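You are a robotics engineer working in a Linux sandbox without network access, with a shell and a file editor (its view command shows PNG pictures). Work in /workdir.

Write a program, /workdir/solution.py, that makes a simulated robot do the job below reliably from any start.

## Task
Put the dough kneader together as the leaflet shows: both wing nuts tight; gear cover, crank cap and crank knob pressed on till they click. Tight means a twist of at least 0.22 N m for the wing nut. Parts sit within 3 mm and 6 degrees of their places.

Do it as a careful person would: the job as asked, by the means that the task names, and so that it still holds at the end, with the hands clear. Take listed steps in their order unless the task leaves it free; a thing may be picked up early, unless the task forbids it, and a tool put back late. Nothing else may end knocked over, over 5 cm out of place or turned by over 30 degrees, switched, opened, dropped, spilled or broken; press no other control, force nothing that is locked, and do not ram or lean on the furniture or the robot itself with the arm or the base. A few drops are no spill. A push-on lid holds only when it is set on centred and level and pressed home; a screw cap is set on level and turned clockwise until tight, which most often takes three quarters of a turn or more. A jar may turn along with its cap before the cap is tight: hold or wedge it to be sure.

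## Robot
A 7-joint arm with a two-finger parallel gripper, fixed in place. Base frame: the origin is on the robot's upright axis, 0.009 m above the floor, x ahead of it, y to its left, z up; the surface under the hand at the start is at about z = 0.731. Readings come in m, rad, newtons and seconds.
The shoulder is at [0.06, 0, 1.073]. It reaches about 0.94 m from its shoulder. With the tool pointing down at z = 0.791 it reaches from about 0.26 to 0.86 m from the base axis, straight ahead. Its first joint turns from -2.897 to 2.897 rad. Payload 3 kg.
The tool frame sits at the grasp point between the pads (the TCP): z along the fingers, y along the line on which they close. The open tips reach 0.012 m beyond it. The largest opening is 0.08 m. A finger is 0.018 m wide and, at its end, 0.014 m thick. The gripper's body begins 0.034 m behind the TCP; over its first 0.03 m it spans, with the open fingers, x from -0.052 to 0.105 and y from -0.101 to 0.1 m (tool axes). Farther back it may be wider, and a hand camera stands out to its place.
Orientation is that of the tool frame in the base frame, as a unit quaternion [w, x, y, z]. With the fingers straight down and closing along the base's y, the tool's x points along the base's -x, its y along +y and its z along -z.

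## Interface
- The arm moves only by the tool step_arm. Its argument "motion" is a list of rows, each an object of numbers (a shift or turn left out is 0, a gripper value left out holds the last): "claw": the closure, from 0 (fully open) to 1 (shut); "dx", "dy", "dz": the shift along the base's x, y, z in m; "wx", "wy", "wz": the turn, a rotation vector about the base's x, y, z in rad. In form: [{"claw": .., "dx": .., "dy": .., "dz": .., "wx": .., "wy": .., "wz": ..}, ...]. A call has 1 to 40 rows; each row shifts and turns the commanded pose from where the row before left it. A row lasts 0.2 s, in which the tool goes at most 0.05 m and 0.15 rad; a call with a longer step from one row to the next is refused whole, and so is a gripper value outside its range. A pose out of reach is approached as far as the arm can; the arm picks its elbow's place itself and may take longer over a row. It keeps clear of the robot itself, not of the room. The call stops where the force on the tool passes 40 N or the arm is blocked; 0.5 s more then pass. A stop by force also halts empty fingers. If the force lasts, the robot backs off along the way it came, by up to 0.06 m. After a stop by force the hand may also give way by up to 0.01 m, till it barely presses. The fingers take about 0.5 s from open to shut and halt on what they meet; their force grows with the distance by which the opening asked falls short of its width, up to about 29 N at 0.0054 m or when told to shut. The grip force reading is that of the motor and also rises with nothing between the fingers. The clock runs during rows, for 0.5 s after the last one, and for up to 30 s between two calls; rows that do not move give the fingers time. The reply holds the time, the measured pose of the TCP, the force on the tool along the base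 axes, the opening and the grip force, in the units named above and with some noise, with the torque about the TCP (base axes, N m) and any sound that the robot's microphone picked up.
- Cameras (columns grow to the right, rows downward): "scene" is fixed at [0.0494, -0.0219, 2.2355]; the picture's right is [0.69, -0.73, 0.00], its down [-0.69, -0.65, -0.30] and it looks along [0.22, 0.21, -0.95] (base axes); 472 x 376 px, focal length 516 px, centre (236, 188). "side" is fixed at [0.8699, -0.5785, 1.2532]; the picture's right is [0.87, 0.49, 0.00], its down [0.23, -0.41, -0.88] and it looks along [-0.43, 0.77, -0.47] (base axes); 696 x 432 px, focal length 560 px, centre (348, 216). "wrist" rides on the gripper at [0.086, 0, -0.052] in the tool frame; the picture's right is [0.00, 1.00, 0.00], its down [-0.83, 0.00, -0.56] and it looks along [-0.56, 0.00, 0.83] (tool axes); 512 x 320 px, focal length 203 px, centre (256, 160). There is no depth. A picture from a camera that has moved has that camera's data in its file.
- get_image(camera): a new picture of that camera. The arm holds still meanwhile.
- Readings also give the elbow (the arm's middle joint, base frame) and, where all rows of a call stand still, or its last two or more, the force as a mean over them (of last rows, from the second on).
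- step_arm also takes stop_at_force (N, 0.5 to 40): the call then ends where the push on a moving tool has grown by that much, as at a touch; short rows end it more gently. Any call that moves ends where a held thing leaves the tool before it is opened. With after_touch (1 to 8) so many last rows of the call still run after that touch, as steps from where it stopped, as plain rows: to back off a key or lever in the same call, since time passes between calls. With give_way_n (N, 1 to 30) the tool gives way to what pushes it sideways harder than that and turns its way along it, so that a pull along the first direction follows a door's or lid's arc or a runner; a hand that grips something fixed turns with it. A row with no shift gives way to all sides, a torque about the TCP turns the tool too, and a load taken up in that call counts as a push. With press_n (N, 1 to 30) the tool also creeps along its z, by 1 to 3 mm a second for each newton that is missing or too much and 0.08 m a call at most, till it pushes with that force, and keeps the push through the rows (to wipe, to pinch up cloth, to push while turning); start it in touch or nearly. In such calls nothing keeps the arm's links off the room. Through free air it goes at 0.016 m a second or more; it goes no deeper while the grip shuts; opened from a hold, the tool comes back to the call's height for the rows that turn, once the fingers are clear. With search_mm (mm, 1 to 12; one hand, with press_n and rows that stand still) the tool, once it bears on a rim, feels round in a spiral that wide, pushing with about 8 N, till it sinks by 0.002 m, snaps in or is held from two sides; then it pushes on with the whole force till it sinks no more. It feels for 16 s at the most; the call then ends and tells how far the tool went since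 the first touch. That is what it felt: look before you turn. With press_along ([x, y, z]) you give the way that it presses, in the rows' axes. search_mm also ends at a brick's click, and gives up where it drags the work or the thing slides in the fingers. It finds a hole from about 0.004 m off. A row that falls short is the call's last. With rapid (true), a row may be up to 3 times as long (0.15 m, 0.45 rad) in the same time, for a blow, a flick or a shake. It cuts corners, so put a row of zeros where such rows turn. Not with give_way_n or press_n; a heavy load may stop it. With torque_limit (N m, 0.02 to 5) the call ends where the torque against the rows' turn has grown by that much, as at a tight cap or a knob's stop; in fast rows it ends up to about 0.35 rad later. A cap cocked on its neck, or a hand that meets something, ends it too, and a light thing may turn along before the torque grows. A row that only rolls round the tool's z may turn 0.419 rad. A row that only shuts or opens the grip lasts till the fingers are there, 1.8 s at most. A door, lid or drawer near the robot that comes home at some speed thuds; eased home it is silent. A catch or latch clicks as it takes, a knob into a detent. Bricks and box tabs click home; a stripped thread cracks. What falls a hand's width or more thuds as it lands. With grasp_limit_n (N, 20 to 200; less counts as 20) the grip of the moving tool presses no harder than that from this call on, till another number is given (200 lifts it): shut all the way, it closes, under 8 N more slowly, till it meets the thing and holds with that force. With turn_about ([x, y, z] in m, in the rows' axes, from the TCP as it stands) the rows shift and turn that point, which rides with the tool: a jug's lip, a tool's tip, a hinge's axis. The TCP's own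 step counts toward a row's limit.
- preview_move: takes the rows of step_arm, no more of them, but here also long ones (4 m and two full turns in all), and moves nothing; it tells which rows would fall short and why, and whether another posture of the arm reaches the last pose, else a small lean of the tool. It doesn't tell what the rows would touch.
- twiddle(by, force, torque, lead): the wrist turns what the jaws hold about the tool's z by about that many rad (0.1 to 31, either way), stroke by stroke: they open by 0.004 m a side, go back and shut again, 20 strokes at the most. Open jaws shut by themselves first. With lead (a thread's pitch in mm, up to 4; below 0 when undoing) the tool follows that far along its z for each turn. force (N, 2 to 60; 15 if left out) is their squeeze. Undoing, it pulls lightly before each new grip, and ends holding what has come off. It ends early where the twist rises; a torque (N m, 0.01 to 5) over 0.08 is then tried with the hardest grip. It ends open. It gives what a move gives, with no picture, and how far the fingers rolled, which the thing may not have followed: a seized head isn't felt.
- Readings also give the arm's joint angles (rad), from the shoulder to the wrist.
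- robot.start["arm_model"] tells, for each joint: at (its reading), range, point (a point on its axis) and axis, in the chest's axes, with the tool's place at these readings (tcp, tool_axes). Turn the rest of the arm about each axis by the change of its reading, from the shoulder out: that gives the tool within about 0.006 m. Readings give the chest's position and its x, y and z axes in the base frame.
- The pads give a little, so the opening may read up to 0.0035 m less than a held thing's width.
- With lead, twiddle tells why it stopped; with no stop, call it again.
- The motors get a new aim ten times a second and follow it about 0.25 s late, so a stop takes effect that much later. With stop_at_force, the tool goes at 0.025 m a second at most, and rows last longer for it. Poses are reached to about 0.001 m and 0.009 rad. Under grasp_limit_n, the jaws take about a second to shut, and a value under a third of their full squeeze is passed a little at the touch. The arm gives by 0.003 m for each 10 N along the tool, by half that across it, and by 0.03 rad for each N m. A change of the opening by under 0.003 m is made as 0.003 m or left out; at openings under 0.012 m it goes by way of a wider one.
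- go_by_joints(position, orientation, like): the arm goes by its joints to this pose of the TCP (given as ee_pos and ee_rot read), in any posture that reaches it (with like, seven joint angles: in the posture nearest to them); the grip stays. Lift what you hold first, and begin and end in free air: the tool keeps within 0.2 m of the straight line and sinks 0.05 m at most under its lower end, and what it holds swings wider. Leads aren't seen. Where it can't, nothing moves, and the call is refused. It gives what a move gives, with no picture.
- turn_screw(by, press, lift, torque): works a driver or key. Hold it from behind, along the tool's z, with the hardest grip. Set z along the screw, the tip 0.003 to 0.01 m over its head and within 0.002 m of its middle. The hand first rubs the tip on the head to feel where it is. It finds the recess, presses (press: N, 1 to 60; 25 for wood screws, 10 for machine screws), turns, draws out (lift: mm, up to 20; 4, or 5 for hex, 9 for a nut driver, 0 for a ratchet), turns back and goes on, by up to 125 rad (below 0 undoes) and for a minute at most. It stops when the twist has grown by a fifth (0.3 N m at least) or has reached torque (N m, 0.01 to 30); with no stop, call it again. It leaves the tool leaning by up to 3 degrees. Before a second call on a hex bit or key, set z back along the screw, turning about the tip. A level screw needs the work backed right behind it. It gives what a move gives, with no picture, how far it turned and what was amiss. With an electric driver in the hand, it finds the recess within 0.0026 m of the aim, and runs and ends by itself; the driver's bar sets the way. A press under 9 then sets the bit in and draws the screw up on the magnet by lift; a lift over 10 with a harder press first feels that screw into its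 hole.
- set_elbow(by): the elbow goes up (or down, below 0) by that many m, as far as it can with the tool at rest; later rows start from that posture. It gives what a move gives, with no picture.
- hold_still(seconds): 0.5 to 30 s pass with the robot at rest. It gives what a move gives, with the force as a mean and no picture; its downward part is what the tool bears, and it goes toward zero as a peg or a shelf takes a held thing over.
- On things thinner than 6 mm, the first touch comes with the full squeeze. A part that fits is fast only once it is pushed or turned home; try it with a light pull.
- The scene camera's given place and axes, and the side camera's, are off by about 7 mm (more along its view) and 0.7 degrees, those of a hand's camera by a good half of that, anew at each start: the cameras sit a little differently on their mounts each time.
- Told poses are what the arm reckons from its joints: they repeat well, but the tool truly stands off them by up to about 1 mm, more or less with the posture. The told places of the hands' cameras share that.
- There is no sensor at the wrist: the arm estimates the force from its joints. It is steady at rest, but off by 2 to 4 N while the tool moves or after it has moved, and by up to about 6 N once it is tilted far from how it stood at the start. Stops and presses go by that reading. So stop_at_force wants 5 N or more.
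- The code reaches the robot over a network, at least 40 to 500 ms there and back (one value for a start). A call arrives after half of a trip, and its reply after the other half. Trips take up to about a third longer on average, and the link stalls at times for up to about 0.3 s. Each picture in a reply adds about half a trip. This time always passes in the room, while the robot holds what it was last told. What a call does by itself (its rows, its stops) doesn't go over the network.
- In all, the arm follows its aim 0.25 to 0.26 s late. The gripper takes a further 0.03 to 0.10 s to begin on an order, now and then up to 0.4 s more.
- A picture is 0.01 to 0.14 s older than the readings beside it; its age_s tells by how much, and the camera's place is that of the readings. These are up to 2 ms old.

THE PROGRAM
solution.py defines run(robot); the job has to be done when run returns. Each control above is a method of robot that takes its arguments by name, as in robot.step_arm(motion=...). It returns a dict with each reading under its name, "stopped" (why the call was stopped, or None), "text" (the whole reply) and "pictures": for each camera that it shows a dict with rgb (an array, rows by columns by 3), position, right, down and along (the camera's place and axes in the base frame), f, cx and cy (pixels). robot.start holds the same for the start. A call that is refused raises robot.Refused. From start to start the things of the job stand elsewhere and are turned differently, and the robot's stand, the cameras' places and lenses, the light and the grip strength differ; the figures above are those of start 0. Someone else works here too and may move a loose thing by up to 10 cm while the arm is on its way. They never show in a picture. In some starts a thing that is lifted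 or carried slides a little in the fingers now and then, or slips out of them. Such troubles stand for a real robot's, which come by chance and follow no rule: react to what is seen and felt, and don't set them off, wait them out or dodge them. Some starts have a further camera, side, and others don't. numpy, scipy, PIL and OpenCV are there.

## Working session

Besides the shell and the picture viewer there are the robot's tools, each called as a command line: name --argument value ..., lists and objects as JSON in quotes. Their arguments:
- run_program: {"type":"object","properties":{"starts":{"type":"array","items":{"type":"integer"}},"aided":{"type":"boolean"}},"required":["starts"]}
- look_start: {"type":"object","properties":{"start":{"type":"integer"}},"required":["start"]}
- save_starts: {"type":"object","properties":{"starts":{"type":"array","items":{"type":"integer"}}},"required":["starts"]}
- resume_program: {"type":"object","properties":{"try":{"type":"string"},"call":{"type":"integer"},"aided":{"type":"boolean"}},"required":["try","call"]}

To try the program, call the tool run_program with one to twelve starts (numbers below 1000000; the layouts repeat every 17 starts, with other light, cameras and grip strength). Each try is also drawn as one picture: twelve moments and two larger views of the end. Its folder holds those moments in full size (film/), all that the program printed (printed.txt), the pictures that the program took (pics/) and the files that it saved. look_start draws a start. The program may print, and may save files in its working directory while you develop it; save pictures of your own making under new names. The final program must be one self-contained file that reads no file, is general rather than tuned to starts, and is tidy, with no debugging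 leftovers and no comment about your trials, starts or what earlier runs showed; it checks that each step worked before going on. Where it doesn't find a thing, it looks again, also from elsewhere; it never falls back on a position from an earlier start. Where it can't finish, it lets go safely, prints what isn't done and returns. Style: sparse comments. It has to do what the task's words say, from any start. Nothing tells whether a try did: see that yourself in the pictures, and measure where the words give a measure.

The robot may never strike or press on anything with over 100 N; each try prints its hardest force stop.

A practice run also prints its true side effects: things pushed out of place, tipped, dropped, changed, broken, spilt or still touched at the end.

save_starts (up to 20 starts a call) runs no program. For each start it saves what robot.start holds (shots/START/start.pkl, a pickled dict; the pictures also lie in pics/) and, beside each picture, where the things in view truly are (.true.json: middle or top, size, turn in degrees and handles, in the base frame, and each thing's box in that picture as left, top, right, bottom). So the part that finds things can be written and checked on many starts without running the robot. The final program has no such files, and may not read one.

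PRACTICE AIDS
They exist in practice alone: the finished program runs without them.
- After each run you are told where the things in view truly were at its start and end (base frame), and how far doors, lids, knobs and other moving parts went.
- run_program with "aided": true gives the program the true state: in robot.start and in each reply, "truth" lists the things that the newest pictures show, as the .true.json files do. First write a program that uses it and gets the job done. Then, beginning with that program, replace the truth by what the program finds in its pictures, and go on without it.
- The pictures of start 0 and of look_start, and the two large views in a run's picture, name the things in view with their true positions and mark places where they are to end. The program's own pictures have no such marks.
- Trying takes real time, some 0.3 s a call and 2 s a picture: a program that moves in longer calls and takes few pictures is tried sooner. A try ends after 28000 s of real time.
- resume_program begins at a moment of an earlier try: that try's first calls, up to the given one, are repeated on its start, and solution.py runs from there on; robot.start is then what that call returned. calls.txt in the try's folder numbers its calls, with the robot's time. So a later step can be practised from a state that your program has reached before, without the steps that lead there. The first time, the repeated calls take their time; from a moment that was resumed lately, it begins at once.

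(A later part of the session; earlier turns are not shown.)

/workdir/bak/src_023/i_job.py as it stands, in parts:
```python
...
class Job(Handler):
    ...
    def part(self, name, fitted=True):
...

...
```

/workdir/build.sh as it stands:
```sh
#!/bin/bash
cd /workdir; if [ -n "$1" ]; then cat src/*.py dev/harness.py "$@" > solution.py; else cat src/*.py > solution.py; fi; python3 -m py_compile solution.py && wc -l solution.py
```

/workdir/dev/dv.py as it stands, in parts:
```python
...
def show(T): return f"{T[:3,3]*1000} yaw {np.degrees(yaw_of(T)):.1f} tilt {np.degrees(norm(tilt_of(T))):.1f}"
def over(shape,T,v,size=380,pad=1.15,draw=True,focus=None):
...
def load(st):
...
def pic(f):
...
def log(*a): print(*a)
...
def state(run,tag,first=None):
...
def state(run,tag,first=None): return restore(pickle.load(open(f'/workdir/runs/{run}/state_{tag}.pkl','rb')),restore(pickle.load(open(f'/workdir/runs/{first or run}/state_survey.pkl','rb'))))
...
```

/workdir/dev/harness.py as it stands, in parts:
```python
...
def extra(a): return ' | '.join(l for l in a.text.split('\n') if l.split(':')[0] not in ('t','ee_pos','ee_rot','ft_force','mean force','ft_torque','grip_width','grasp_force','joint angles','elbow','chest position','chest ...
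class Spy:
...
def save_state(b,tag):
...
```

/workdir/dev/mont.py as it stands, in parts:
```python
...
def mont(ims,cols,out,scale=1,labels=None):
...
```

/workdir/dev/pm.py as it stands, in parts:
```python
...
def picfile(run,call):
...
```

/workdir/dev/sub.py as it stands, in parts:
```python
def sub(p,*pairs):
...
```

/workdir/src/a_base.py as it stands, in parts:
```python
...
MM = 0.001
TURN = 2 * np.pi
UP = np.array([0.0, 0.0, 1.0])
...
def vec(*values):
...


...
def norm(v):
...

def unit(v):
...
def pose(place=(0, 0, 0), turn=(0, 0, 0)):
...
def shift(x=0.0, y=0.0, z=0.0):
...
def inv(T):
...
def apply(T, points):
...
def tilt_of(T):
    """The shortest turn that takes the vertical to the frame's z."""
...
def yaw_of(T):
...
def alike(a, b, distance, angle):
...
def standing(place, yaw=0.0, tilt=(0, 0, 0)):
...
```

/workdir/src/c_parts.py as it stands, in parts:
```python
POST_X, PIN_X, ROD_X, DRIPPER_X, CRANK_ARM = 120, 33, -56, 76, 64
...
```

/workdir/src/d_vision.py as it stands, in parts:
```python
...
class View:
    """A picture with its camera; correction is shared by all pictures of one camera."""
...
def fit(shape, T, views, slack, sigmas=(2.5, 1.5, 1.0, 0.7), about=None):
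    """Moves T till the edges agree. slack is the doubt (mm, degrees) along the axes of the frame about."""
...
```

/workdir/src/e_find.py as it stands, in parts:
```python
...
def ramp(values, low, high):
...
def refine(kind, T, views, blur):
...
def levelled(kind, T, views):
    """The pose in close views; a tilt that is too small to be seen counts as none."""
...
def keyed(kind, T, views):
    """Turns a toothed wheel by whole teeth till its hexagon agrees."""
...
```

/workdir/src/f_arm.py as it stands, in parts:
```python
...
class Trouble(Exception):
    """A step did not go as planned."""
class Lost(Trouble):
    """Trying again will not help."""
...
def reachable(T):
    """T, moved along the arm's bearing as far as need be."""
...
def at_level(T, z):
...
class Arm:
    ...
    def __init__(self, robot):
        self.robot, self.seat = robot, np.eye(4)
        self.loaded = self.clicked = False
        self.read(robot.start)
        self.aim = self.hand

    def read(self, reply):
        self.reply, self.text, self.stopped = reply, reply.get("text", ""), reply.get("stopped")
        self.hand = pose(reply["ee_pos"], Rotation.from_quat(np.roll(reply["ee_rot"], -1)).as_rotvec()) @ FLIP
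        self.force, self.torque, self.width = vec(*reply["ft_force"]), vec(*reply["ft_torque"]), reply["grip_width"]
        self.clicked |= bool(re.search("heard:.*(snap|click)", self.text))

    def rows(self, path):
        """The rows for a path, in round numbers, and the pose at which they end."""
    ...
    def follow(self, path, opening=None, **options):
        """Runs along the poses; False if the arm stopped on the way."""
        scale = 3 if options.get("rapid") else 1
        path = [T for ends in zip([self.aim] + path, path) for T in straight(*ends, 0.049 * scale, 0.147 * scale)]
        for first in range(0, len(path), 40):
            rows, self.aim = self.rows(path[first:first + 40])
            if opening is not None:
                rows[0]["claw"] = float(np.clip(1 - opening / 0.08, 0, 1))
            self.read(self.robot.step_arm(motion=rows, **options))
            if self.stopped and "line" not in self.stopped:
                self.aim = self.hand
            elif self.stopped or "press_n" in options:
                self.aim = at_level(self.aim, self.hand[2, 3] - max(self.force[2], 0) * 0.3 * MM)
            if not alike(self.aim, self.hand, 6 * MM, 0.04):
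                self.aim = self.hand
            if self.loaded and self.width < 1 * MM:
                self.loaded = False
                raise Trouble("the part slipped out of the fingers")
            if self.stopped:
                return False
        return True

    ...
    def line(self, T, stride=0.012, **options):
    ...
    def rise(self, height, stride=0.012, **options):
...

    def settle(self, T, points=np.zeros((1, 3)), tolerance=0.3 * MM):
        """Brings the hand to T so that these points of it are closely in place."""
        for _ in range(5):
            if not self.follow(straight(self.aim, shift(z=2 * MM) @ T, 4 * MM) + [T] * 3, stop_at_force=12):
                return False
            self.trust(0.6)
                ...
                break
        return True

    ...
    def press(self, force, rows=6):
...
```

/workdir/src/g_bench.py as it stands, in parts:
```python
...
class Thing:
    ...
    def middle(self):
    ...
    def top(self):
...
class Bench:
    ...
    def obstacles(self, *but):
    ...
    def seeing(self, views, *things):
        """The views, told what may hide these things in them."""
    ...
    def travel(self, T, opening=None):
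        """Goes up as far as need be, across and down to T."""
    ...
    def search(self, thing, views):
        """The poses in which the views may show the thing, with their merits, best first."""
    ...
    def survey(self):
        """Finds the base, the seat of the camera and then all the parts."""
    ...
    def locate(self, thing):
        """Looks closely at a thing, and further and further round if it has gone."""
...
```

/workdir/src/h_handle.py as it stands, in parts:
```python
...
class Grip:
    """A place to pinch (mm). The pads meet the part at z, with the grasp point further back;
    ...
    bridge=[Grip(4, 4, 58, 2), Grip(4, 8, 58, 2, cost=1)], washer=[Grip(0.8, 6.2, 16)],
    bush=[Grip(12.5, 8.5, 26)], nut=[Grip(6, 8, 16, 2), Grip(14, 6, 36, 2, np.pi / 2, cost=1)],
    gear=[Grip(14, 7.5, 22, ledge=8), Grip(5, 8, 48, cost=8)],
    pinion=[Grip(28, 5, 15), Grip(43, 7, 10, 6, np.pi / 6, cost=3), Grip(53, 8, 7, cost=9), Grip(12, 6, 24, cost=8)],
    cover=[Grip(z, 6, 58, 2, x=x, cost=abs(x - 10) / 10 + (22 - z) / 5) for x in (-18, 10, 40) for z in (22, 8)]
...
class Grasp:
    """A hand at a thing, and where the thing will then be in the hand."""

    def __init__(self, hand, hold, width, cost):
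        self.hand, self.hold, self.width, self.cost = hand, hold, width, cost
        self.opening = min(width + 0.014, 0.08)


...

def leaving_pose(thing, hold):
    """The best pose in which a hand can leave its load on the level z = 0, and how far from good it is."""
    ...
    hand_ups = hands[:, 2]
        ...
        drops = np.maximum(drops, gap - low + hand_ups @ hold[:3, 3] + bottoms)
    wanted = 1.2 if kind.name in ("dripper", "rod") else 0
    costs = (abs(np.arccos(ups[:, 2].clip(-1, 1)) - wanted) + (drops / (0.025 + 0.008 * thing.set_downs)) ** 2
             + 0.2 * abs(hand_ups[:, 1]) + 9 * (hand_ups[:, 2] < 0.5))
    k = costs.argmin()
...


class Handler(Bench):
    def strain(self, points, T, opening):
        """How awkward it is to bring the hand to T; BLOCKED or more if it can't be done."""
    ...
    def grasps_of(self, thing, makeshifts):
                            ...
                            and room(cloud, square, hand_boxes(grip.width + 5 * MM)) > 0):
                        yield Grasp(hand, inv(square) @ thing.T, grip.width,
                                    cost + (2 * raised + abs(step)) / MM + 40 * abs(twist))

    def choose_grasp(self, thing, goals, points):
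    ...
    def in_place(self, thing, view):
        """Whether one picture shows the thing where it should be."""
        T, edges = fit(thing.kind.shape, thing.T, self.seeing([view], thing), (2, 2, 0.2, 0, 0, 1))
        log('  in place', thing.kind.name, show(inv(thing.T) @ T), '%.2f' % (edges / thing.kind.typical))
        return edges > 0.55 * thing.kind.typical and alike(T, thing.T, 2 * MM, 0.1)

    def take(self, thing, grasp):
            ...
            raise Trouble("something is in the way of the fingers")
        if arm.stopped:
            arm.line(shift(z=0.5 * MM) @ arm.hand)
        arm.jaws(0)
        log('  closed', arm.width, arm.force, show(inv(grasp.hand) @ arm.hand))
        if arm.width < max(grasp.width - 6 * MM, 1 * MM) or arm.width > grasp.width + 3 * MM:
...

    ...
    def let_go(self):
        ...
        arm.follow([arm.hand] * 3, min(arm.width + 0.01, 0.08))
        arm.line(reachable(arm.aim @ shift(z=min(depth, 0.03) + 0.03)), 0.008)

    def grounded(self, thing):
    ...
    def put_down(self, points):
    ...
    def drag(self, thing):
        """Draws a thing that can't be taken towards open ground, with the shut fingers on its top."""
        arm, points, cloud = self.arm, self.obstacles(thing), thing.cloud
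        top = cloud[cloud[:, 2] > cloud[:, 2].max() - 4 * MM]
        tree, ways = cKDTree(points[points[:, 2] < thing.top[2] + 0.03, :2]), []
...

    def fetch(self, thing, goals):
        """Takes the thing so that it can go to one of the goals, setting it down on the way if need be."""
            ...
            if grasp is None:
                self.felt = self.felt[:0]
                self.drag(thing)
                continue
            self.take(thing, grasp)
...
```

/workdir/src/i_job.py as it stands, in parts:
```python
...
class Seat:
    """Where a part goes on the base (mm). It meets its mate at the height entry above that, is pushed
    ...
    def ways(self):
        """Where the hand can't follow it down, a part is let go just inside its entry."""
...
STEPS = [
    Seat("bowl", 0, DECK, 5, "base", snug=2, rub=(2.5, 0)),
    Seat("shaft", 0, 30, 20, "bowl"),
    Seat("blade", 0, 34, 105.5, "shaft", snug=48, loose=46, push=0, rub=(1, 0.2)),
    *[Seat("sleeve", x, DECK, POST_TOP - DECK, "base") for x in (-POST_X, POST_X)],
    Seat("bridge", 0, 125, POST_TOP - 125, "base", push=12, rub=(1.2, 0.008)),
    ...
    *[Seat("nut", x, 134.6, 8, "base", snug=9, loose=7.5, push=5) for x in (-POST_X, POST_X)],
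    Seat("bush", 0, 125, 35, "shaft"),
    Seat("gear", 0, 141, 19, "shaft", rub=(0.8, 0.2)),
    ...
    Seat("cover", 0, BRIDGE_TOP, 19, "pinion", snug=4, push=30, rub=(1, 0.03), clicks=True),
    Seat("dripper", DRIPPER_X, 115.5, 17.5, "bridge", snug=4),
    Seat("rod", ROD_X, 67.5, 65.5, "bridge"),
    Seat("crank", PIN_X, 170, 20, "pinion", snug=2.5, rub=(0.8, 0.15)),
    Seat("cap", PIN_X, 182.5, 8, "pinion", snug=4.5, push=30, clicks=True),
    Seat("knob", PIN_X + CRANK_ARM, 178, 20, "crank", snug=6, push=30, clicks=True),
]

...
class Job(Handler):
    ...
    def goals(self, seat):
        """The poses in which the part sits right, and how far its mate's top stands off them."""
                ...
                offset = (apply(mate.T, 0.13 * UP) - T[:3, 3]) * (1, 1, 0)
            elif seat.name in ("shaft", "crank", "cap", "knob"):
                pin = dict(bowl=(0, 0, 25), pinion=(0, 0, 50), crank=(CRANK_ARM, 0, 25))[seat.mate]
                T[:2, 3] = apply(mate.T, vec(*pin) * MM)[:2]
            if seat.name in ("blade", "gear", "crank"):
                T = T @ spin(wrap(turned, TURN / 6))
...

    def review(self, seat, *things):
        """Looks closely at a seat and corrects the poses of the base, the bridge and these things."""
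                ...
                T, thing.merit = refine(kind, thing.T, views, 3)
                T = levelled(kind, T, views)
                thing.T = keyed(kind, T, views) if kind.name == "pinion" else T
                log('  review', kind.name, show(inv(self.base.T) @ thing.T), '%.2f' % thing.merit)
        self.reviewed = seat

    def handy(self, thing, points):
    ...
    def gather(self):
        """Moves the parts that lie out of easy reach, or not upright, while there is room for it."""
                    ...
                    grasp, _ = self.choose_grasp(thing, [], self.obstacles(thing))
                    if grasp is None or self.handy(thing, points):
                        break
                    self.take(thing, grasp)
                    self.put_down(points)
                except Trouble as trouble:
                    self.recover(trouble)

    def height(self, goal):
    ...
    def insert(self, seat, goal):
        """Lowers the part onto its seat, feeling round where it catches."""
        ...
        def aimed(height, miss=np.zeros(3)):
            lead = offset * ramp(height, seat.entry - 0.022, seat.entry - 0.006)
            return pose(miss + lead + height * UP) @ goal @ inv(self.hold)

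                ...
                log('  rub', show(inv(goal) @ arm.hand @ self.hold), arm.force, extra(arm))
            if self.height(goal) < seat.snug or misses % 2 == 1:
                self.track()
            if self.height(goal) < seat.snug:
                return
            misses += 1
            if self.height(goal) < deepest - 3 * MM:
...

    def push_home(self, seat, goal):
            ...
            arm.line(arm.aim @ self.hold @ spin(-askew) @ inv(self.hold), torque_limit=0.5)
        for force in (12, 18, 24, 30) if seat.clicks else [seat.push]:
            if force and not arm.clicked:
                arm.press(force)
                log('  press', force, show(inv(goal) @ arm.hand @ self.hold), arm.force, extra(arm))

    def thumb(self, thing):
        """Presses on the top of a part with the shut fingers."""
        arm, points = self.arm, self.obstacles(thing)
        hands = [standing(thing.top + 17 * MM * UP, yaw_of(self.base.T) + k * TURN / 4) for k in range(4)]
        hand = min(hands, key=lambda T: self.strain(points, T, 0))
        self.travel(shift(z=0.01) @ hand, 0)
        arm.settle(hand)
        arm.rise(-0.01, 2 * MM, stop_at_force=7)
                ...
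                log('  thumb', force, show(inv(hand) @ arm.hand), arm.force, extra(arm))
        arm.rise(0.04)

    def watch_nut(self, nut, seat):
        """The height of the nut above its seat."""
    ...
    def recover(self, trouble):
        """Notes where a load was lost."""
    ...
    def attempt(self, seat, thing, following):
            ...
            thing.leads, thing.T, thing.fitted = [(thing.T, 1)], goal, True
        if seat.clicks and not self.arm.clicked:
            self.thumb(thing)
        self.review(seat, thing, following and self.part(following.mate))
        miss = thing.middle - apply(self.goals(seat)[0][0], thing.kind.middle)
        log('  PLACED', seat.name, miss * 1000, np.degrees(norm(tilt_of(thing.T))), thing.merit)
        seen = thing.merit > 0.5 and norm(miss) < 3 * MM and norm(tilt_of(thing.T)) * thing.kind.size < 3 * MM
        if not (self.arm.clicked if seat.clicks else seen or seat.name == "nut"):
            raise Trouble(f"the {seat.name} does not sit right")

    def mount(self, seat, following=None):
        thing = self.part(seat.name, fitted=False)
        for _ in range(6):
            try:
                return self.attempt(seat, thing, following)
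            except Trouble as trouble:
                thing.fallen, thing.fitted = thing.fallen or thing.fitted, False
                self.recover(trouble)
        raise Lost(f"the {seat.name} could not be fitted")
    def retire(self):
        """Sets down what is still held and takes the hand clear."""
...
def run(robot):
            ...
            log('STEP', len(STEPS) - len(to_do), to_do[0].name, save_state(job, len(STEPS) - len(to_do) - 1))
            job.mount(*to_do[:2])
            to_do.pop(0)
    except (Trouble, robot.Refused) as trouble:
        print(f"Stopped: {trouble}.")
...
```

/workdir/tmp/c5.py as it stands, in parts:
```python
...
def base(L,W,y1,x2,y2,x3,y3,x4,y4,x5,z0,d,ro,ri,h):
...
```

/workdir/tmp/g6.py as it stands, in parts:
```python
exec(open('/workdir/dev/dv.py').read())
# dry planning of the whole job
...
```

View /workdir/tmp/a.png

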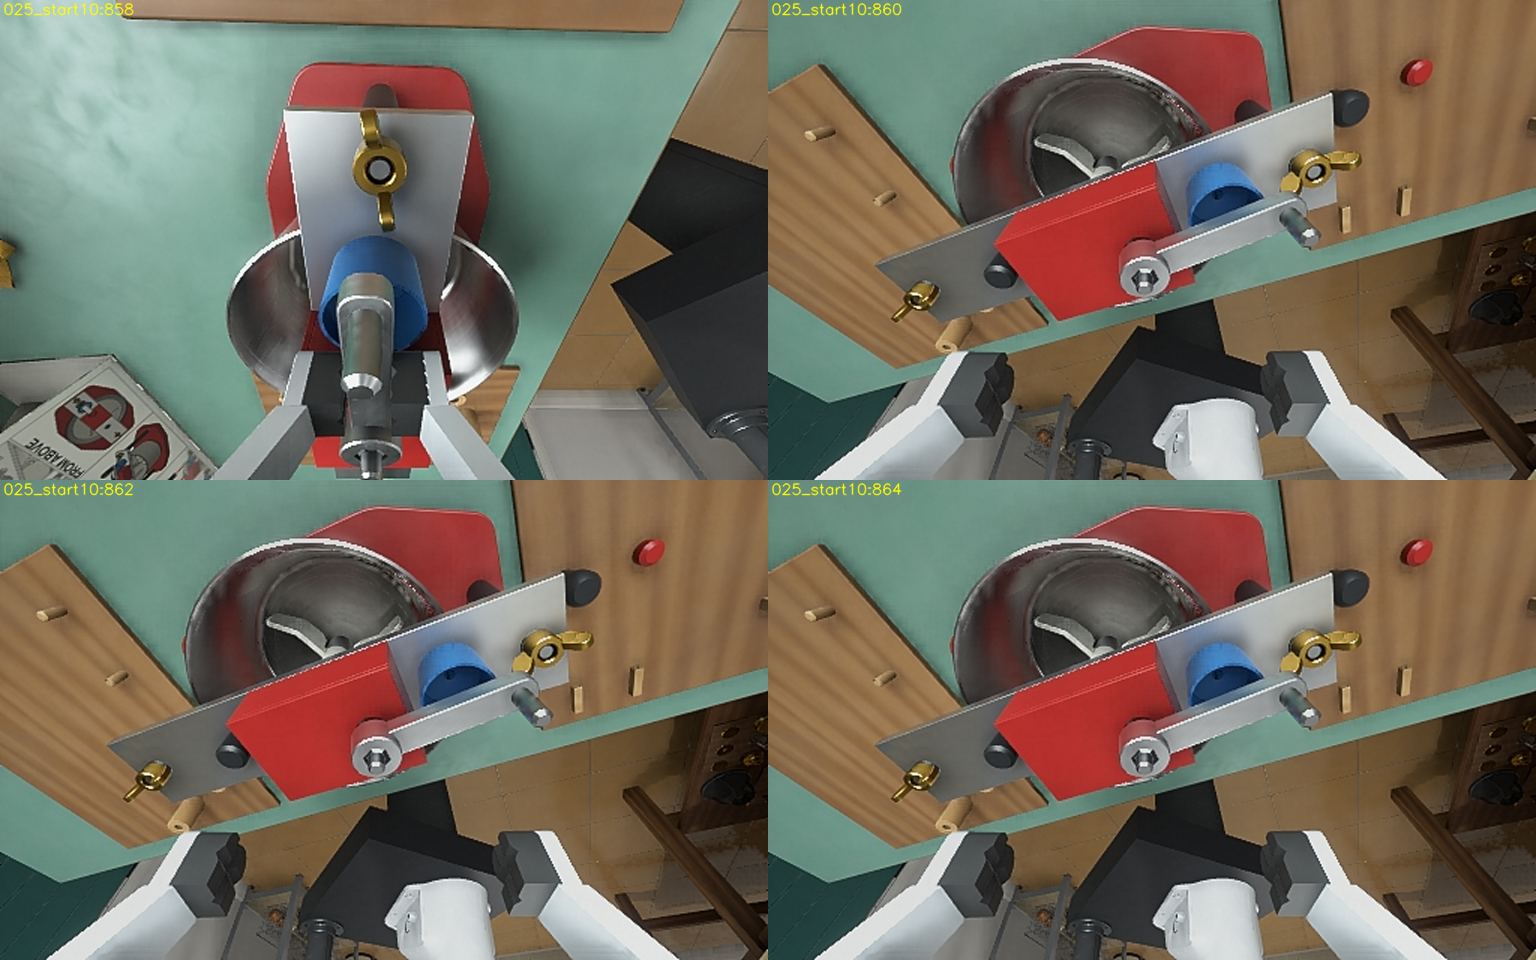

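```bash
cd /workdir && cat dev/sub.py && cat > tmp/e1.py <<'EOF'
import sys; sys.path.insert(0,'/workdir/dev')
from sub import sub
sub('src/f_arm.py',
("self.loaded = self.clicked = False","self.loaded = self.clicked = self.popped = False"),
("""(snap|click)", self.text))
""","""(snap|click)", self.text))
        self.popped |= bool(re.search("heard:.*pop", self.text))
"""),
("""            rows, self.aim = self.rows(path[first:first + 40])
""","""            leg = [self.aim] + path[first:first + 40]
            rows, self.aim = self.rows(leg[1:])
"""),
("""                self.aim = at_level(self.aim, self.hand[2, 3] - max(self.force[2], 0) * 0.3 * MM)
""","""                z = self.hand[2, 3] - max(self.force[2], 0) * 0.3 * MM
                if self.stopped:
                    self.aim = min(leg, key=lambda T: norm((T - at_level(self.hand, z))[:3, 3]))
                self.aim = at_level(self.aim, z)
"""),
("""    def settle(self""","""    def withdraw(self, distance):
        \"\"\"Backs away along the fingers.\"\"\"
        T = reachable(self.aim @ shift(z=distance))
        return any(self.line(T, stride * MM) for stride in (8, 3, 3))

    def settle(self"""))
sub('src/h_handle.py',
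("""    bush=[Grip(12.5, 8.5, 26)], nut=[Grip(6, 8, 16, 2), Grip(14, 6, 36, 2, np.pi / 2, cost=1)],
""","""    bush=[Grip(12.5, 8.5, 26)],
    nut=[Grip(6, 8, 16, 2)] + [Grip(14, 6, 35.5, 2, np.pi / 2 + skew, cost=1 + 12 * abs(skew)) for skew in (0, -0.33, 0.33)],
"""),
('''    """A hand at a thing, and where the thing will then be in the hand."""

    def __init__(self, hand, hold, width, cost):
        self.hand, self.hold, self.width, self.cost = hand, hold, width, cost
''','''    """A hand at a thing, where the thing will then be in the hand, and how far up the pads it will reach."""

    def __init__(self, hand, hold, width, bite, cost):
        self.hand, self.hold, self.width, self.bite = hand, hold, width, bite
        self.cost = cost + 20 * ramp(bite, 4 * MM, -1 * MM)
'''),
("""def leaving_pose(""","""def bite_of(cloud, hand, width):
    x, y, z = apply(inv(hand), cloud).T
    return 12 * MM + min(z[(abs(x) < 9 * MM) & (abs(side * y - width / 2) < 2.5 * MM)].max(initial=-1) for side in (-1, 1))


def leaving_pose("""),
("""    wanted = 1.2 if kind.name in ("dripper", "rod") else 0
    costs = (abs(np.arccos(ups[:, 2].clip(-1, 1)) - wanted) + (drops / (0.025 + 0.008 * thing.set_downs)) ** 2
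""","""    rests = vec(1.2) if kind.name in ("dripper", "rod") else vec(*[norm(tilt_of(rest)) for rest in kind.rests])
    off = abs(np.arccos(ups[:, 2:].clip(-1, 1)) - rests)
    costs = ((off + 1.5 * off ** 2 + 0.8 * (rests - rests[0])).min(1) + (drops / (0.018 + 0.004 * thing.set_downs)) ** 2
"""),
("""                        yield Grasp(hand, inv(square) @ thing.T, grip.width,
                                    cost + (2 * raised + abs(step)) / MM + 40 * abs(twist))
""","""                        bite = bite_of(cloud, hand, grip.width) if raised else 0.01
                        if bite > -1.5 * MM:
                            yield Grasp(hand, inv(square) @ thing.T, grip.width, bite,
                                        cost + (2 * raised + abs(step)) / MM + 40 * abs(twist))
"""),
('''        """Whether one picture shows the thing where it should be."""
        T, edges = fit(thing.kind.shape, thing.T, self.seeing([view], thing), (2, 2, 0.2, 0, 0, 1))
        log('  in place', thing.kind.name, show(inv(thing.T) @ T), '%.2f' % (edges / thing.kind.typical))
        return edges > 0.55 * thing.kind.typical and alike(T, thing.T, 2 * MM, 0.1)
''','''        """False if one picture shows that the thing is not where it should be."""
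        kind = thing.kind
        T, edges = fit(kind.shape, thing.T, self.seeing([view], thing), (2, 2, 0.2, 0, 0, 1))
        log('  in place', thing.kind.name, show(inv(thing.T) @ T), '%.2f' % (edges / thing.kind.typical))
        return not edges or edges > 0.55 * kind.typical and alike(T, thing.T, (3.5 if kind.name == "bowl" else 2) * MM, 0.1)
'''),
("""        if arm.stopped:
            arm.line(shift(z=0.5 * MM) @ arm.hand)
""","""        if grasp.bite < 2 * MM:
            arm.press(5)
        elif arm.stopped:
            arm.line(shift(z=0.5 * MM) @ arm.hand)
"""),
("log('  closed', arm.width,","log('  closed', '%.1f' % (grasp.bite * 1000), arm.width,"),
("        arm.line(reachable(arm.aim @ shift(z=min(depth, 0.03) + 0.03)), 0.008)\n","        arm.withdraw(min(depth, 0.03) + 0.03)\n"),
("""                self.felt = self.felt[:0]
                self.drag(thing)
""","""                self.drag(thing)
"""),
("""        arm, points, cloud = self.arm, self.obstacles(thing), thing.cloud
""","""        self.felt = self.felt[:0]
        arm, points, cloud = self.arm, self.obstacles(thing), thing.cloud
"""))
sub('src/i_job.py',
("""    Seat("bush", 0, 125, 35, "shaft"),""","""    Seat("bush", 0, 125, 35, "shaft", snug=6.5, push=30),"""),
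("""    Seat("cap", PIN_X, 182.5, 8, "pinion", snug=4.5, push=30, clicks=True),
    Seat("knob", PIN_X + CRANK_ARM, 178, 20, "crank", snug=6, push=30, clicks=True),
""","""    # These two share a step. The knob goes first, as pressing it would lever the cap off.
    Seat("knob", PIN_X + CRANK_ARM, 178, 20, "crank", snug=6, push=30, clicks=True),
    Seat("cap", PIN_X, 183.5, 7, "crank", snug=3.8, push=30, clicks=True),
"""),
("""            elif seat.name in ("shaft", "crank", "cap", "knob"):
                pin = dict(bowl=(0, 0, 25), pinion=(0, 0, 50), crank=(CRANK_ARM, 0, 25))[seat.mate]
                T[:2, 3] = apply(mate.T, vec(*pin) * MM)[:2]
""","""            elif seat.name == "knob":
                T = mate.T @ shift(CRANK_ARM * MM, 0, 8 * MM)
            elif seat.name in ("shaft", "crank", "cap"):
                T[:2, 3] = apply(mate.T, UP * dict(bowl=25, pinion=50, crank=17)[seat.mate] * MM)[:2]
"""),
("""                    if grasp is None or self.handy(thing, points):
                        break
                    self.take(thing, grasp)
                    self.put_down(points)
""","""                    if self.handy(thing, points):
                        break
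                    if grasp:
                        self.take(thing, grasp)
                        self.put_down(points)
                    else:
                        self.drag(thing)
"""),
("""                T = levelled(kind, T, views)
                thing.T = keyed(kind, T, views) if kind.name == "pinion" else T
""","""                if thing.merit > 0.6 or kind.name == seat.name:
                    T = levelled(kind, T, views)
                    thing.T = keyed(kind, T, views) if kind.name == "pinion" else T
"""),
("return pose(miss + lead + height * UP) @ goal @ inv(self.hold)","return pose(miss + lead) @ goal @ shift(z=height) @ inv(self.hold)"),
("""            if self.height(goal) < seat.snug or misses % 2 == 1:
""","""            elif seat.push > 20 and 0 < self.height(goal) - seat.snug < 2.5 * MM:
                arm.press(18)
                log('  firm', show(inv(goal) @ arm.hand @ self.hold), arm.force, extra(arm))
            if self.height(goal) < seat.snug or misses % 2 == 1:
"""),
("""            if self.height(goal) < seat.snug:
                return
""","""            if self.height(goal) < seat.snug or arm.clicked:
                return
"""),
("""        for force in (12, 18, 24, 30) if seat.clicks else [seat.push]:
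            if force and not arm.clicked:
                arm.press(force)
                log('  press', force, show(inv(goal) @ arm.hand @ self.hold), arm.force, extra(arm))

    def thumb(self, thing):
        \"\"\"Presses on the top of a part with the shut fingers.\"\"\"
        arm, points = self.arm, self.obstacles(thing)
        hands = [standing(thing.top + 17 * MM * UP, yaw_of(self.base.T) + k * TURN / 4) for k in range(4)]
        hand = min(hands, key=lambda T: self.strain(points, T, 0))
        self.travel(shift(z=0.01) @ hand, 0)
""","""        for force in (12, 18, 24, 30) if seat.push > 20 else [seat.push]:
            if force and not arm.clicked and (seat.clicks or force < 13 or self.height(goal) > 0.5 * MM):
                arm.press(force)
                log('  press', force, show(inv(goal) @ arm.hand @ self.hold), arm.force, extra(arm))

    def thumb(self, thing, opening=0.0):
        \"\"\"Presses on the top of a part with the fingertips; True if it clicks.\"\"\"
        arm, points = self.arm, self.obstacles(thing)
        place = vec(*thing.T[:2, 3], thing.top[2] + 17 * MM) + thing.T[:3, 2] * (1, 1, 0) * thing.kind.shape.bounds[1, 2]
        hand = min((standing(place, yaw_of(self.base.T) + k * TURN / 4) for k in range(4)),
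                   key=lambda T: self.strain(points, T, opening))
        self.travel(shift(z=0.025) @ hand, opening)
        arm.clicked = False
"""),
("""        arm.rise(0.04)

    def watch_nut""","""        arm.withdraw(0.04)
        return arm.clicked

    def reseat(self):
        \"\"\"After a pop, presses the clipped parts till one of them clicks.\"\"\"
        for _ in range(3):
            if self.arm.popped:
                self.arm.popped = False
                any(self.thumb(thing) for thing in map(self.part, ("cap", "cover", "knob")) if thing)

    def watch_nut"""),
("""        if seat.clicks and not self.arm.clicked:
            self.thumb(thing)
        self.review(seat, thing, following and self.part(following.mate))
        miss = thing.middle - apply(self.goals(seat)[0][0], thing.kind.middle)
        log('  PLACED', seat.name, miss * 1000, np.degrees(norm(tilt_of(thing.T))), thing.merit)
        seen = thing.merit > 0.5 and norm(miss) < 3 * MM and norm(tilt_of(thing.T)) * thing.kind.size < 3 * MM
        if not (self.arm.clicked if seat.clicks else seen or seat.name == "nut"):
            raise Trouble(f"the {seat.name} does not sit right")
""","""        if seat.clicks and not self.arm.clicked:
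            self.thumb(thing)
        self.review(seat, thing, following and self.part(following.mate))
        if seat.name == "bush" and (thing.T - goal)[2, 3] > 1.2 * MM:
            self.thumb(thing, 0.016)
            self.review(seat, thing, self.part(seat.mate))
        seen = self.sits_right(seat, thing)
        if not (self.arm.clicked if seat.clicks else seen or seat.name == "nut"):
            raise Trouble(f"the {seat.name} does not sit right")

    def sits_right(self, seat, thing):
        \"\"\"The crank is judged at its hub, since its arm sags within the play of the pinion.\"\"\"
        spot, size = (np.zeros(3), 0.022) if seat.name == "crank" else (thing.kind.middle, thing.kind.size)
        miss = apply(thing.T, spot) - apply(self.goals(seat)[0][0], spot)
        log('  PLACED', seat.name, miss * 1000, np.degrees(norm(tilt_of(thing.T))), thing.merit)
        return thing.merit > 0.5 and norm(miss) < 3 * MM and norm(tilt_of(thing.T)) * size < 3 * MM
"""),
("""            job.mount(*to_do[:2])
""","""            job.mount(*to_do[:2])
            job.reseat()
"""))
EOF
python3 tmp/e1.py; grep -h PLACED runs/025_start*/log.txt | grep 'dripper\|rod' | cut -c1-70; cat tmp/g6.py; cat dev/dv.py
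```

```text
def sub(p,*pairs):
    s=open(p).read()
    for a,b in pairs:
        assert s.count(a)==1,(p,a,s.count(a))
        s=s.replace(a,b)
    open(p,'w').write(s)
  PLACED dripper [-0.43  0.79  1.49] 5.732731069527611e-08 1.030944282
  PLACED rod [0.49 0.6  0.85] 5.727475774108398e-08 1.3146922190654786
  PLACED dripper [-0.37  1.06  2.34] 5.7219584525454426e-08 1.01693052
  PLACED rod [0.47 0.7  0.79] 5.729199990486324e-08 1.3071023818072083
  PLACED dripper [0.37 0.54 2.22] 5.738174505302993e-08 1.058860660726
  PLACED rod [0.8  0.51 1.36] 0.7905813947060005 1.298060090815874
  PLACED dripper [-0.02  0.4   2.27] 1.2698107015167348 1.037208482738
  PLACED rod [0.   0.14 1.02] 5.729796223414093e-08 1.2271594429544412
  PLACED dripper [-0.03  0.5   2.49] 5.726109538330453e-08 1.016701150
  PLACED rod [0.39 0.09 0.97] 0.5710633839531916 1.2890127208695725
  PLACED dripper [0.11 0.6  2.29] 5.726609553156187e-08 1.036992407829
  PLACED rod [-0.04  0.27  1.27] 5.729554036660793e-08 1.2713692350493
  PLACED dripper [-0.45  0.49  2.68] 5.738639660098812e-08 1.041659668
  PLACED rod [0.62 0.34 0.77] 5.7302998067321795e-08 1.295397681328659
  PLACED dripper [0.39 0.77 2.43] 1.2956730159515697 1.025471222117161
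  PLACED rod [-0.61  0.54  0.91] 5.728851165728488e-08 1.3561690099022
exec(open('/workdir/dev/dv.py').read())
# dry planning of the whole job
L=[];log=lambda *a:L.append(' '.join(map(str,a)))
def down(b,t,g,points):
    b.held,b.hold=t,g.hold;b.arm.hand=g.hand;b.arm.width=g.width;X=b.free_spot(points);b.held=None;t.set_downs+=1
    print('    ',L[-2][8:],'|',L[-1][:70])
    t.T=standing(X[:3,3],yaw_of(X));t.T=b.grounded(t)
for st in eval(sys.argv[1]):
    b=stock(st);print('##',st);t0=time.time()
    to_come=np.vstack([apply(b.nominal(s),SHAPES[s.name].cloud) for s in STEPS[:6]])
    for t in b.things:
        points=thinned(np.r_[b.obstacles(t),to_come])
        for _ in range(3):
            if t.kind.name in ("base","bowl",*TIPPY) or b.handy(t,points): break
            g,_=b.choose_grasp(t,[],b.obstacles(t))
            if g is None: print('   NO GRASP',t.kind.name,rel(b,t.T));break
            down(b,t,g,points)
    for s in STEPS:
        t=b.part(s.name,False);goals=[(shift(z=w.loose)@g,w.toll) for w in s.ways() for g in b.goals(s)[0]]
        for _ in range(3):
            g,d=b.choose_grasp(t,goals,b.obstacles(t))
            if g is None:
                b.travel=b.arm.line=lambda *a,**k:0
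                try: b.drag(t);print(t.kind.name,L[-1]);continue
                except Trouble as e: print('   NO GRASP at step',e,rel(b,t.T));break
            if d:
                if float(L[-1].split()[2])>11: print('   dear',L[-1])
                break
            print('  via');down(b,t,g,b.obstacles(t))
        t.T,t.fitted=b.goals(s)[0][0],True
    print('  %.0fs'%(time.time()-t0),flush=True)
import os;os.environ['OMP_NUM_THREADS']='1';os.environ['OPENBLAS_NUM_THREADS']='1'
import sys,glob,pickle,time;sys.path.insert(0,'/workdir/dev')
from mont import mont
for f in sorted(glob.glob('/workdir/src/*.py')): exec(compile(open(f).read(),f,'exec'))
np.set_printoptions(precision=2,suppress=True,linewidth=200)
def show(T): return f"{T[:3,3]*1000} yaw {np.degrees(yaw_of(T)):.1f} tilt {np.degrees(norm(tilt_of(T))):.1f}"
def over(shape,T,v,size=380,pad=1.15,draw=True,focus=None):
    uv=v.project(apply(T,shape.cloud if focus is None else focus));c=(uv.min(0)+uv.max(0))/2;h=max((uv.max(0)-uv.min(0)).max()/2*pad,8);k=size/2/h
    M=np.array([[-k,0,size/2+k*c[0]],[0,-k,size/2+k*c[1]]])
    im=cv2.warpAffine(v.rgb[:,:,::-1].copy(),M,(size,size),flags=cv2.INTER_CUBIC)
    if draw:
        o=Outline(shape,T,v)
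        for p in v.project(apply(T,o.points)):
            q=M@[*p,1];cv2.circle(im,(int(q[0]*16),int(q[1]*16)),12,(255,0,255),-1,cv2.LINE_AA,4)
    return im
def truthT(t): return standing(vec(*t['centre'][:2],t['foot_top_z'][0]),np.radians(t['yaw']))
STARTS=[0,1,2,3,4,5,6,7,8,9,10,11,12,13,15,16]
def load(st):
    S=pickle.load(open(glob.glob(f'/workdir/runs/00[67]_start{st}/shots.pkl')[0],'rb'));C=np.eye(4)
    V=[View(s['pic'],C,0.08) for s in S];T={t['name']:truthT(t) for t in S[0]['truth']}
    calibrate(C,SHAPES['bridge'],T['kneader bridge'],V[14:23])
    th={}
    for s in S:
        for t in s['truth']: th[(t['name'],round(t['centre'][0],2),round(t['centre'][1],2))]=t
    return V,T,list(th.values()),C
NAMES={'dough blade':'blade','post washer':'washer','steel pinion':'pinion','water dripper':'dripper','gear cover':'cover','brass bush':'bush','large gear':'gear','breaker rod':'rod','drive shaft':'shaft','pillar sleeve':'sleeve','kneader base':'base','kneader crank':'crank','kneader bowl':'bowl','kneader bridge':'bridge','wing nut':'nut','crank knob':'knob','crank cap':'cap'}
def truth_parts(th):
    out=[]
    for t in th:
        n=NAMES[t['name']];c=SHAPES[n].cloud;m=(c.min(0)+c.max(0))/2;T=truthT(t)@shift(-m[0],-m[1])
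        if not any(a==n and norm(T[:3,3]-b[:3,3])<.01 for a,b,_ in out): out.append((n,T,t))
    return out
import json
cv2.setNumThreads(1)
def pic(f):
    j=json.load(open(f[:-4]+'.json'));j['rgb']=cv2.imread(f)[:,:,::-1];return j
def pics(run): return sorted(glob.glob(f'/workdir/runs/{run}/pics/*_wrist.png'),key=lambda f:int(f.split('/')[-1].split('_')[0]))
from pm import picfile
def log(*a): print(*a)
class R0: start=dict(ee_pos=[.4,.2,1.05],ee_rot=[0,0,1,0],ft_force=[0,0,0],ft_torque=[0,0,0],grip_width=.08)
def state(run,tag,first=None):
    d=pickle.load(open(f'/workdir/runs/{run}/state_{tag}.pkl','rb'));b=Job(R0);b.arm.seat[:]=d['seat']
    vars(b).update(pickle.load(open(f'/workdir/runs/{first or run}/state_survey.pkl','rb'))['d']);vars(b).update(d['d'])
    for t,v in zip(b.things,d['things']): vars(t).update(v)
    return b
import re
def survey_views(run):
    C=np.eye(4);fs=[f for f in pics(run) if not f.endswith('/000_wrist.png')][:18];V=[View(pic(f),C,0.08) for f in fs]
    v=[float(x) for x in re.findall(r'-?\d+\.?\d*',open(f'/workdir/runs/{run}/log.txt').readline())]
    f=bearing(vec(*v[:3])/1000)-np.pi/2
    return V,calibrate(C,SHAPES['base'],standing(vec(*v[:3])/1000,f+wrap(np.radians(v[3])-f,np.pi)),V),C
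def restore(d,b=None):
    b=b or Job(R0);b.arm.seat[:]=d['seat'];vars(b).update(d['d'])
    if 'ground' in d: b.ground=Ground(np.eye(4));vars(b.ground).update(d['ground'])
    for t,v in zip(b.things,d['things']): vars(t).update(v)
    return b
def stock(st): return restore(pickle.load(open(f'/workdir/tmp/stock{st}.pkl','rb')))
def state(run,tag,first=None): return restore(pickle.load(open(f'/workdir/runs/{run}/state_{tag}.pkl','rb')),restore(pickle.load(open(f'/workdir/runs/{first or run}/state_survey.pkl','rb'))))
def rel(b,T): return show(inv(b.base.T)@T)
```

```bash
cd /workdir && for s in 3 4 5 10; do awk '/^STEP 14/{f=1} f&&/review dripper|review rod|review bridge|press/{print} /^STEP 16/{exit}' runs/025_start$s/log.txt | cut -c1-80; done; cat > tmp/v1.py <<'EOF'
exec(open('/workdir/dev/dv.py').read())
run='025_start10';b=state(run,13);t=b.part('dripper',False)
n=pickle.load(open(f'/workdir/runs/{run}/state_13.pkl','rb'))['n'];m=pickle.load(open(f'/workdir/runs/{run}/state_14.pkl','rb'))['n']
fs=sorted({picfile(run,c) for c in range(n,m)});print(len(fs))
V=[View(pic(f),b.arm.seat,0.08) for f in fs]
near=[v for v in V if norm(v.hand[:2,3]-t.middle[:2])<.05][:3]
T,_=refine(t.kind,t.T,near,4)
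b2=state(run,14);T2=b2.part('dripper').T
mont([over(t.kind.shape,T,v) for v in near]+[over(t.kind.shape,T,v,draw=False) for v in near[:1]]+[over(t.kind.shape,T2,v,draw=False) for v in V[-3:]]+[over(t.kind.shape,T,v,draw=False) for v in near[1:2]],4,'/workdir/tmp/a.png',1.0)
EOF
python3 tmp/v1.py; grep -h -A8 'dripper\|breaker' shots/0/pics/*scene*.true.json | head -0; python3 - <<'EOF'
import json,glob
f=glob.glob('/workdir/shots/*/pics/*scene*true.json')[0]
d=json.load(open(f));d=d if isinstance(d,list) else d.get('things',d)
for t in d:
    if 'dripper' in t['name'] or 'rod' in t['name']: print(t)
EOF
```

```text
  review bridge [ -1.1   -1.23 124.61] yaw 0.4 tilt [0. 0.]
  press 8 [1.13 0.48 2.09] yaw 0.2 tilt [ 1.  -1.2] [-1.6 -1.5  8.8] 
  review bridge [ -1.13  -1.33 124.61] yaw 0.3 tilt [0. 0.]
  review dripper [ 74.47  -0.58 117.99] yaw 148.3 tilt [ 0. -0.] 1.02
  review bridge [ -0.51  -0.83 124.61] yaw 0.0 tilt [0. 0.]
  press 8 [-1.15 -0.53  0.82] yaw 0.1 tilt [-0.3  0.3] [-1.8 -1.3  7.6] 
  review bridge [ -0.64  -0.83 124.61] yaw -0.1 tilt [0. 0.]
  review rod [-56.21  -1.09  68.47] yaw -93.9 tilt [-0.5 -0.2] 1.29
  review bridge [  0.03  -0.04 124.69] yaw 0.1 tilt [0. 0.]
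  press 8 [0.49 0.32 2.36] yaw 0.3 tilt [ 0.7 -0.3] [-3.6  1.1  7.4] 
  review bridge [ -0.05  -0.11 124.69] yaw 0.2 tilt [0. 0.]
  review dripper [ 75.49   0.5  117.79] yaw 132.5 tilt [ 0. -0.] 1.04
  review bridge [  0.13   0.32 124.69] yaw 0.2 tilt [0. 0.]
  press 8 [-0.11 -0.13  0.86] yaw -0.1 tilt [ 0.  -0.1] [-2.3  0.7  8.5] 
  review bridge [  0.15   0.17 124.69] yaw 0.2 tilt [0. 0.]
  review rod [-56.1    0.08  68.77] yaw -74.3 tilt [ 0. -0.] 1.27
  review bridge [ -0.14   0.23 124.62] yaw 0.2 tilt [ 0. -0.]
  press 8 [-0.15  0.2   2.22] yaw 0.2 tilt [0.1 0. ] [-3.2  1.1  9. ] 
  review bridge [ -0.14   0.37 124.62] yaw -0.0 tilt [ 0. -0.]
  review dripper [ 75.22   0.54 118.18] yaw -33.8 tilt [ 0. -0.] 1.04
  review bridge [  0.33  -0.19 124.62] yaw -0.1 tilt [ 0. -0.]
  review bridge [  0.29  -0.18 124.62] yaw 0.0 tilt [ 0. -0.]
  press 8 [-0.32 -0.37  0.86] yaw -0.5 tilt [-0.3 -0.2] [-2.1 -3.1  7.8] 
  review bridge [  0.22  -0.18 124.62] yaw -0.0 tilt [ 0. -0.]
  review rod [-55.43   0.44  68.27] yaw -96.1 tilt [ 0. -0.] 1.30
  review bridge [ -1.01  -0.53 124.62] yaw 0.6 tilt [ 0. -0.]
  press 8 [0.17 0.42 1.36] yaw -0.2 tilt [ 0.7 -0.4] [-1.2  2.3  9.8] 
  review bridge [ -1.    -0.33 124.62] yaw 0.4 tilt [ 0. -0.]
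  review dripper [ 74.15   0.48 116.99] yaw -105.8 tilt [ 0. -0.] 1.03
  review bridge [ -0.21  -0.28 124.62] yaw 0.2 tilt [ 0. -0.]
  press 8 [-0.13  0.41  0.57] yaw 0.1 tilt [ 0.2 -0.5] [0.2 1.2 7.2] 
  review bridge [ -0.13  -0.35 124.62] yaw 0.2 tilt [0. 0.]
  review rod [-56.17   0.2   68.35] yaw -112.3 tilt [0. 0.] 1.31
15
{'name': 'breaker rod', 'centre': [0.176, 0.592, 0.78], 'size': [0.018, 0.018, 0.081], 'yaw': -50.0, 'tilt': 0, 'foot_top_z': [0.739, 0.82], 'box': [170, 241, 177, 249]}
{'name': 'water dripper', 'centre': [0.236, 0.463, 0.753], 'size': [0.036, 0.034, 0.044], 'yaw': 23.0, 'tilt': 0, 'foot_top_z': [0.731, 0.776], 'box': [220, 239, 232, 253]}
```

View /workdir/tmp/a.png

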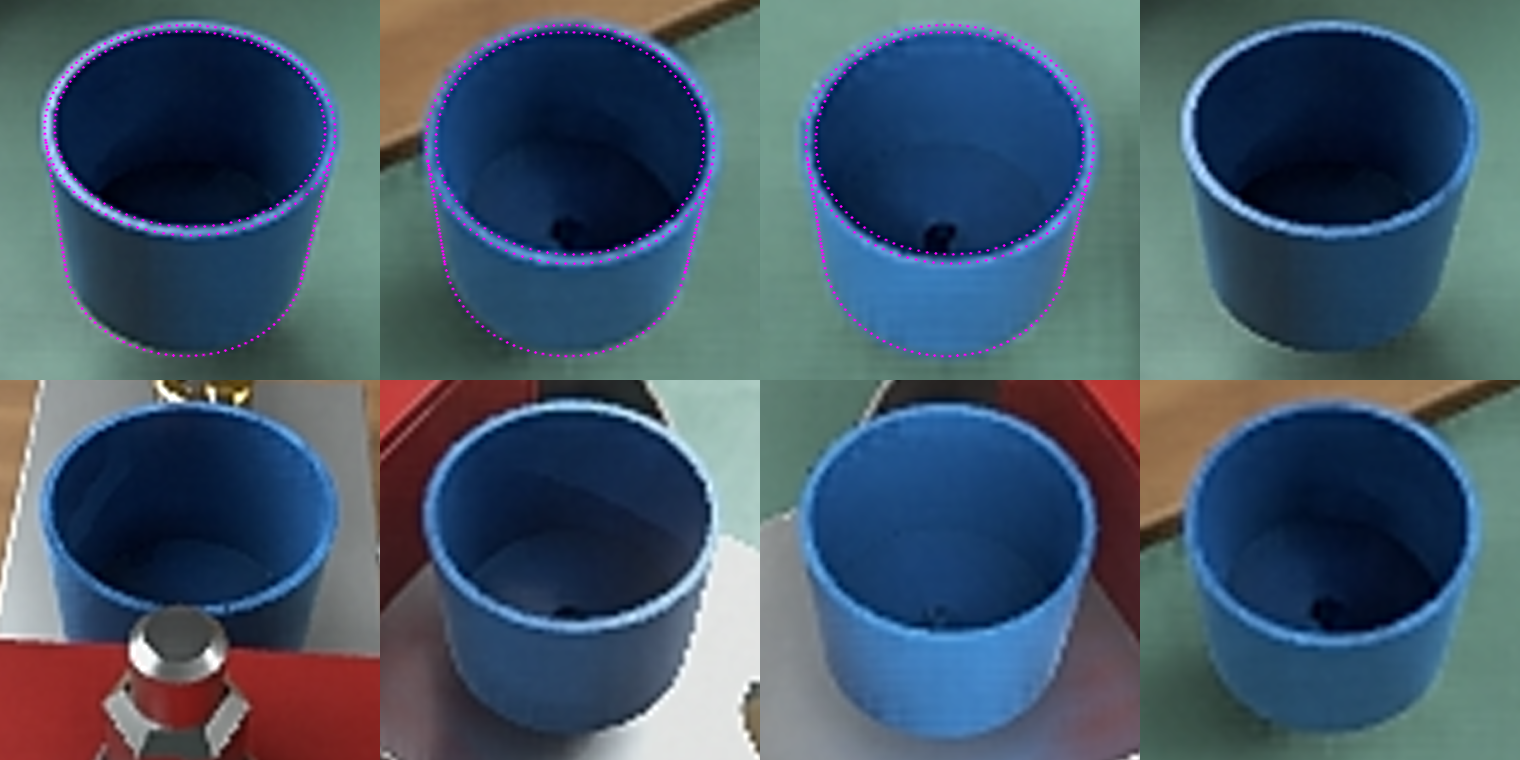

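```bash
cd /workdir && python3 - <<'EOF'
import sys; sys.path.insert(0,'/workdir/dev')
from sub import sub
sub('src/i_job.py',
('Seat("dripper", DRIPPER_X, 115.5, 17.5, "bridge", snug=4)','Seat("dripper", DRIPPER_X, 117.5, 15.5, "bridge", snug=2.5)'),
('Seat("rod", ROD_X, 67.5, 65.5, "bridge")','Seat("rod", ROD_X, 68.3, 64.7, "bridge")'))
EOF
cat > tmp/sab.py <<'EOF'
def ticket(tag):
    for k in range(99):
        try: _os.makedirs(f'/workdir/tmp/tickets/{tag}_{k}');return k
        except FileExistsError: pass
def get(b,t,s):
    for _ in range(6):
        try:
            if b.held: b.put_down(b.obstacles())
            return b.fetch(t,[(shift(z=w.loose)@g,w.toll) for w in s.ways() for g in b.goals(s)[0]])
        except Trouble as e: b.recover(e)
    raise Lost('gave up')
def sabotage(b,names,rng,limit):
    for i,n in enumerate(names):
        if b.arm.reply['t']>limit: break
        t=b.part(n,False);s=next(s for s in STEPS if s.name==n)
        log('STEP',i,n)
        try:
            get(b,t,s);a=b.arm
            way=unit((b.base.middle-t.middle)*(1,1,0))
            a.rise(rng.uniform(.03,.1),.03)
            T=pose(way*.02)@a.aim@pose(turn=rng.normal(0,.1,3))
            a.line(reachable(T));a.loaded=False
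            a.follow([reachable(pose(way*.012*k)@a.aim) for k in (1,2)],min(a.width+.012,.08))
            b.recover(Trouble('DROP'));t0=a.reply['t']
            get(b,t,s)
            log('TROUBLE none: RECOVERED in %.0f s'%(a.reply['t']-t0),show(b.hold))
            b.put_down(b.obstacles())
            if t.fallen: b.locate(t)
        except Trouble as e:
            log('TROUBLE FATAL',e)
            try: b.recover(Trouble('x'));b.retire()
            except Trouble: pass
        save_state(b,i)
def sab_run(robot,tag,plans,limit):
    try:
        k=ticket(tag);b=Job(Spy(robot));b.survey();save_state(b,'survey');b.gather();save_state(b,-1)
        sabotage(b,plans[k%len(plans)].split(),np.random.default_rng(k),limit)
    except Exception:
        import traceback;log('FAILED',traceback.format_exc())
EOF
cat > tmp/sab1.py <<'EOF'
def run(robot): sab_run(robot,'a',['washer nut cover cap','nut knob washer pinion','cover pinion nut crank','cap crank washer dripper','gear dripper nut knob','washer cover bush blade'],620)
EOF
./build.sh tmp/sab.py tmp/sab1.py; timeout 550 python3 tmp/g6.py 0,13, 2>&1 | cut -c1-200
```

```text
1964 solution.py
## 0
     nut 27.6 [  1.89   0.03 -20.95] yaw -71.1 tilt 8.0 cost 22.1 roll 1.80 lean 3 w 36 False |   spot [ 532. -140.   -0.] yaw 15.1 tilt 0.0 1.4425711631797524
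     nut 42.3 [10.19  0.06 -0.46] yaw 90.0 tilt 133.3 cost 9.1 roll 2.57 lean 1 w 36 False |   spot [ 92.31 210.04  10.47] yaw -104.9 tilt 96.0 2.873456426459355
  44s
## 13
   NO GRASP cover [363.57 181.09   3.5 ] yaw -13.3 tilt 7.4
     nut 6.6 [  0.   0. -20.] yaw -90.0 tilt 0.0 cost 1.0 roll 1.94 lean 0 w 36 False |   spot [532. -92.   0.] yaw 33.6 tilt 0.0 2.399504869710337
     nut 78.8 [-13.99   0.91 -12.1 ] yaw 90.0 tilt 87.9 cost 42.8 roll 1.99 lean 9 w 36 False |   spot [-517.34 -123.57    8.03] yaw -56.4 tilt 90.7 5.385270614113764
     pinion 22.0 [-30.4    0.   -51.42] yaw -30.0 tilt 35.0 cost 13.7 roll -0.12 lean 35 w 7 False |   spot [220.  64.   8.] yaw 153.6 tilt 0.0 6.913006495454115
cover   drag [ -6.59 -33.93  40.93] yaw 109.6 tilt 36.0 [-25.1  -37.35   0.  ] 94.17848723155669
cover   drag [ -7.26 -31.97  42.14] yaw 110.1 tilt 24.5 [-25.1  -37.35   0.  ] 67.55535185979542
  49s
```

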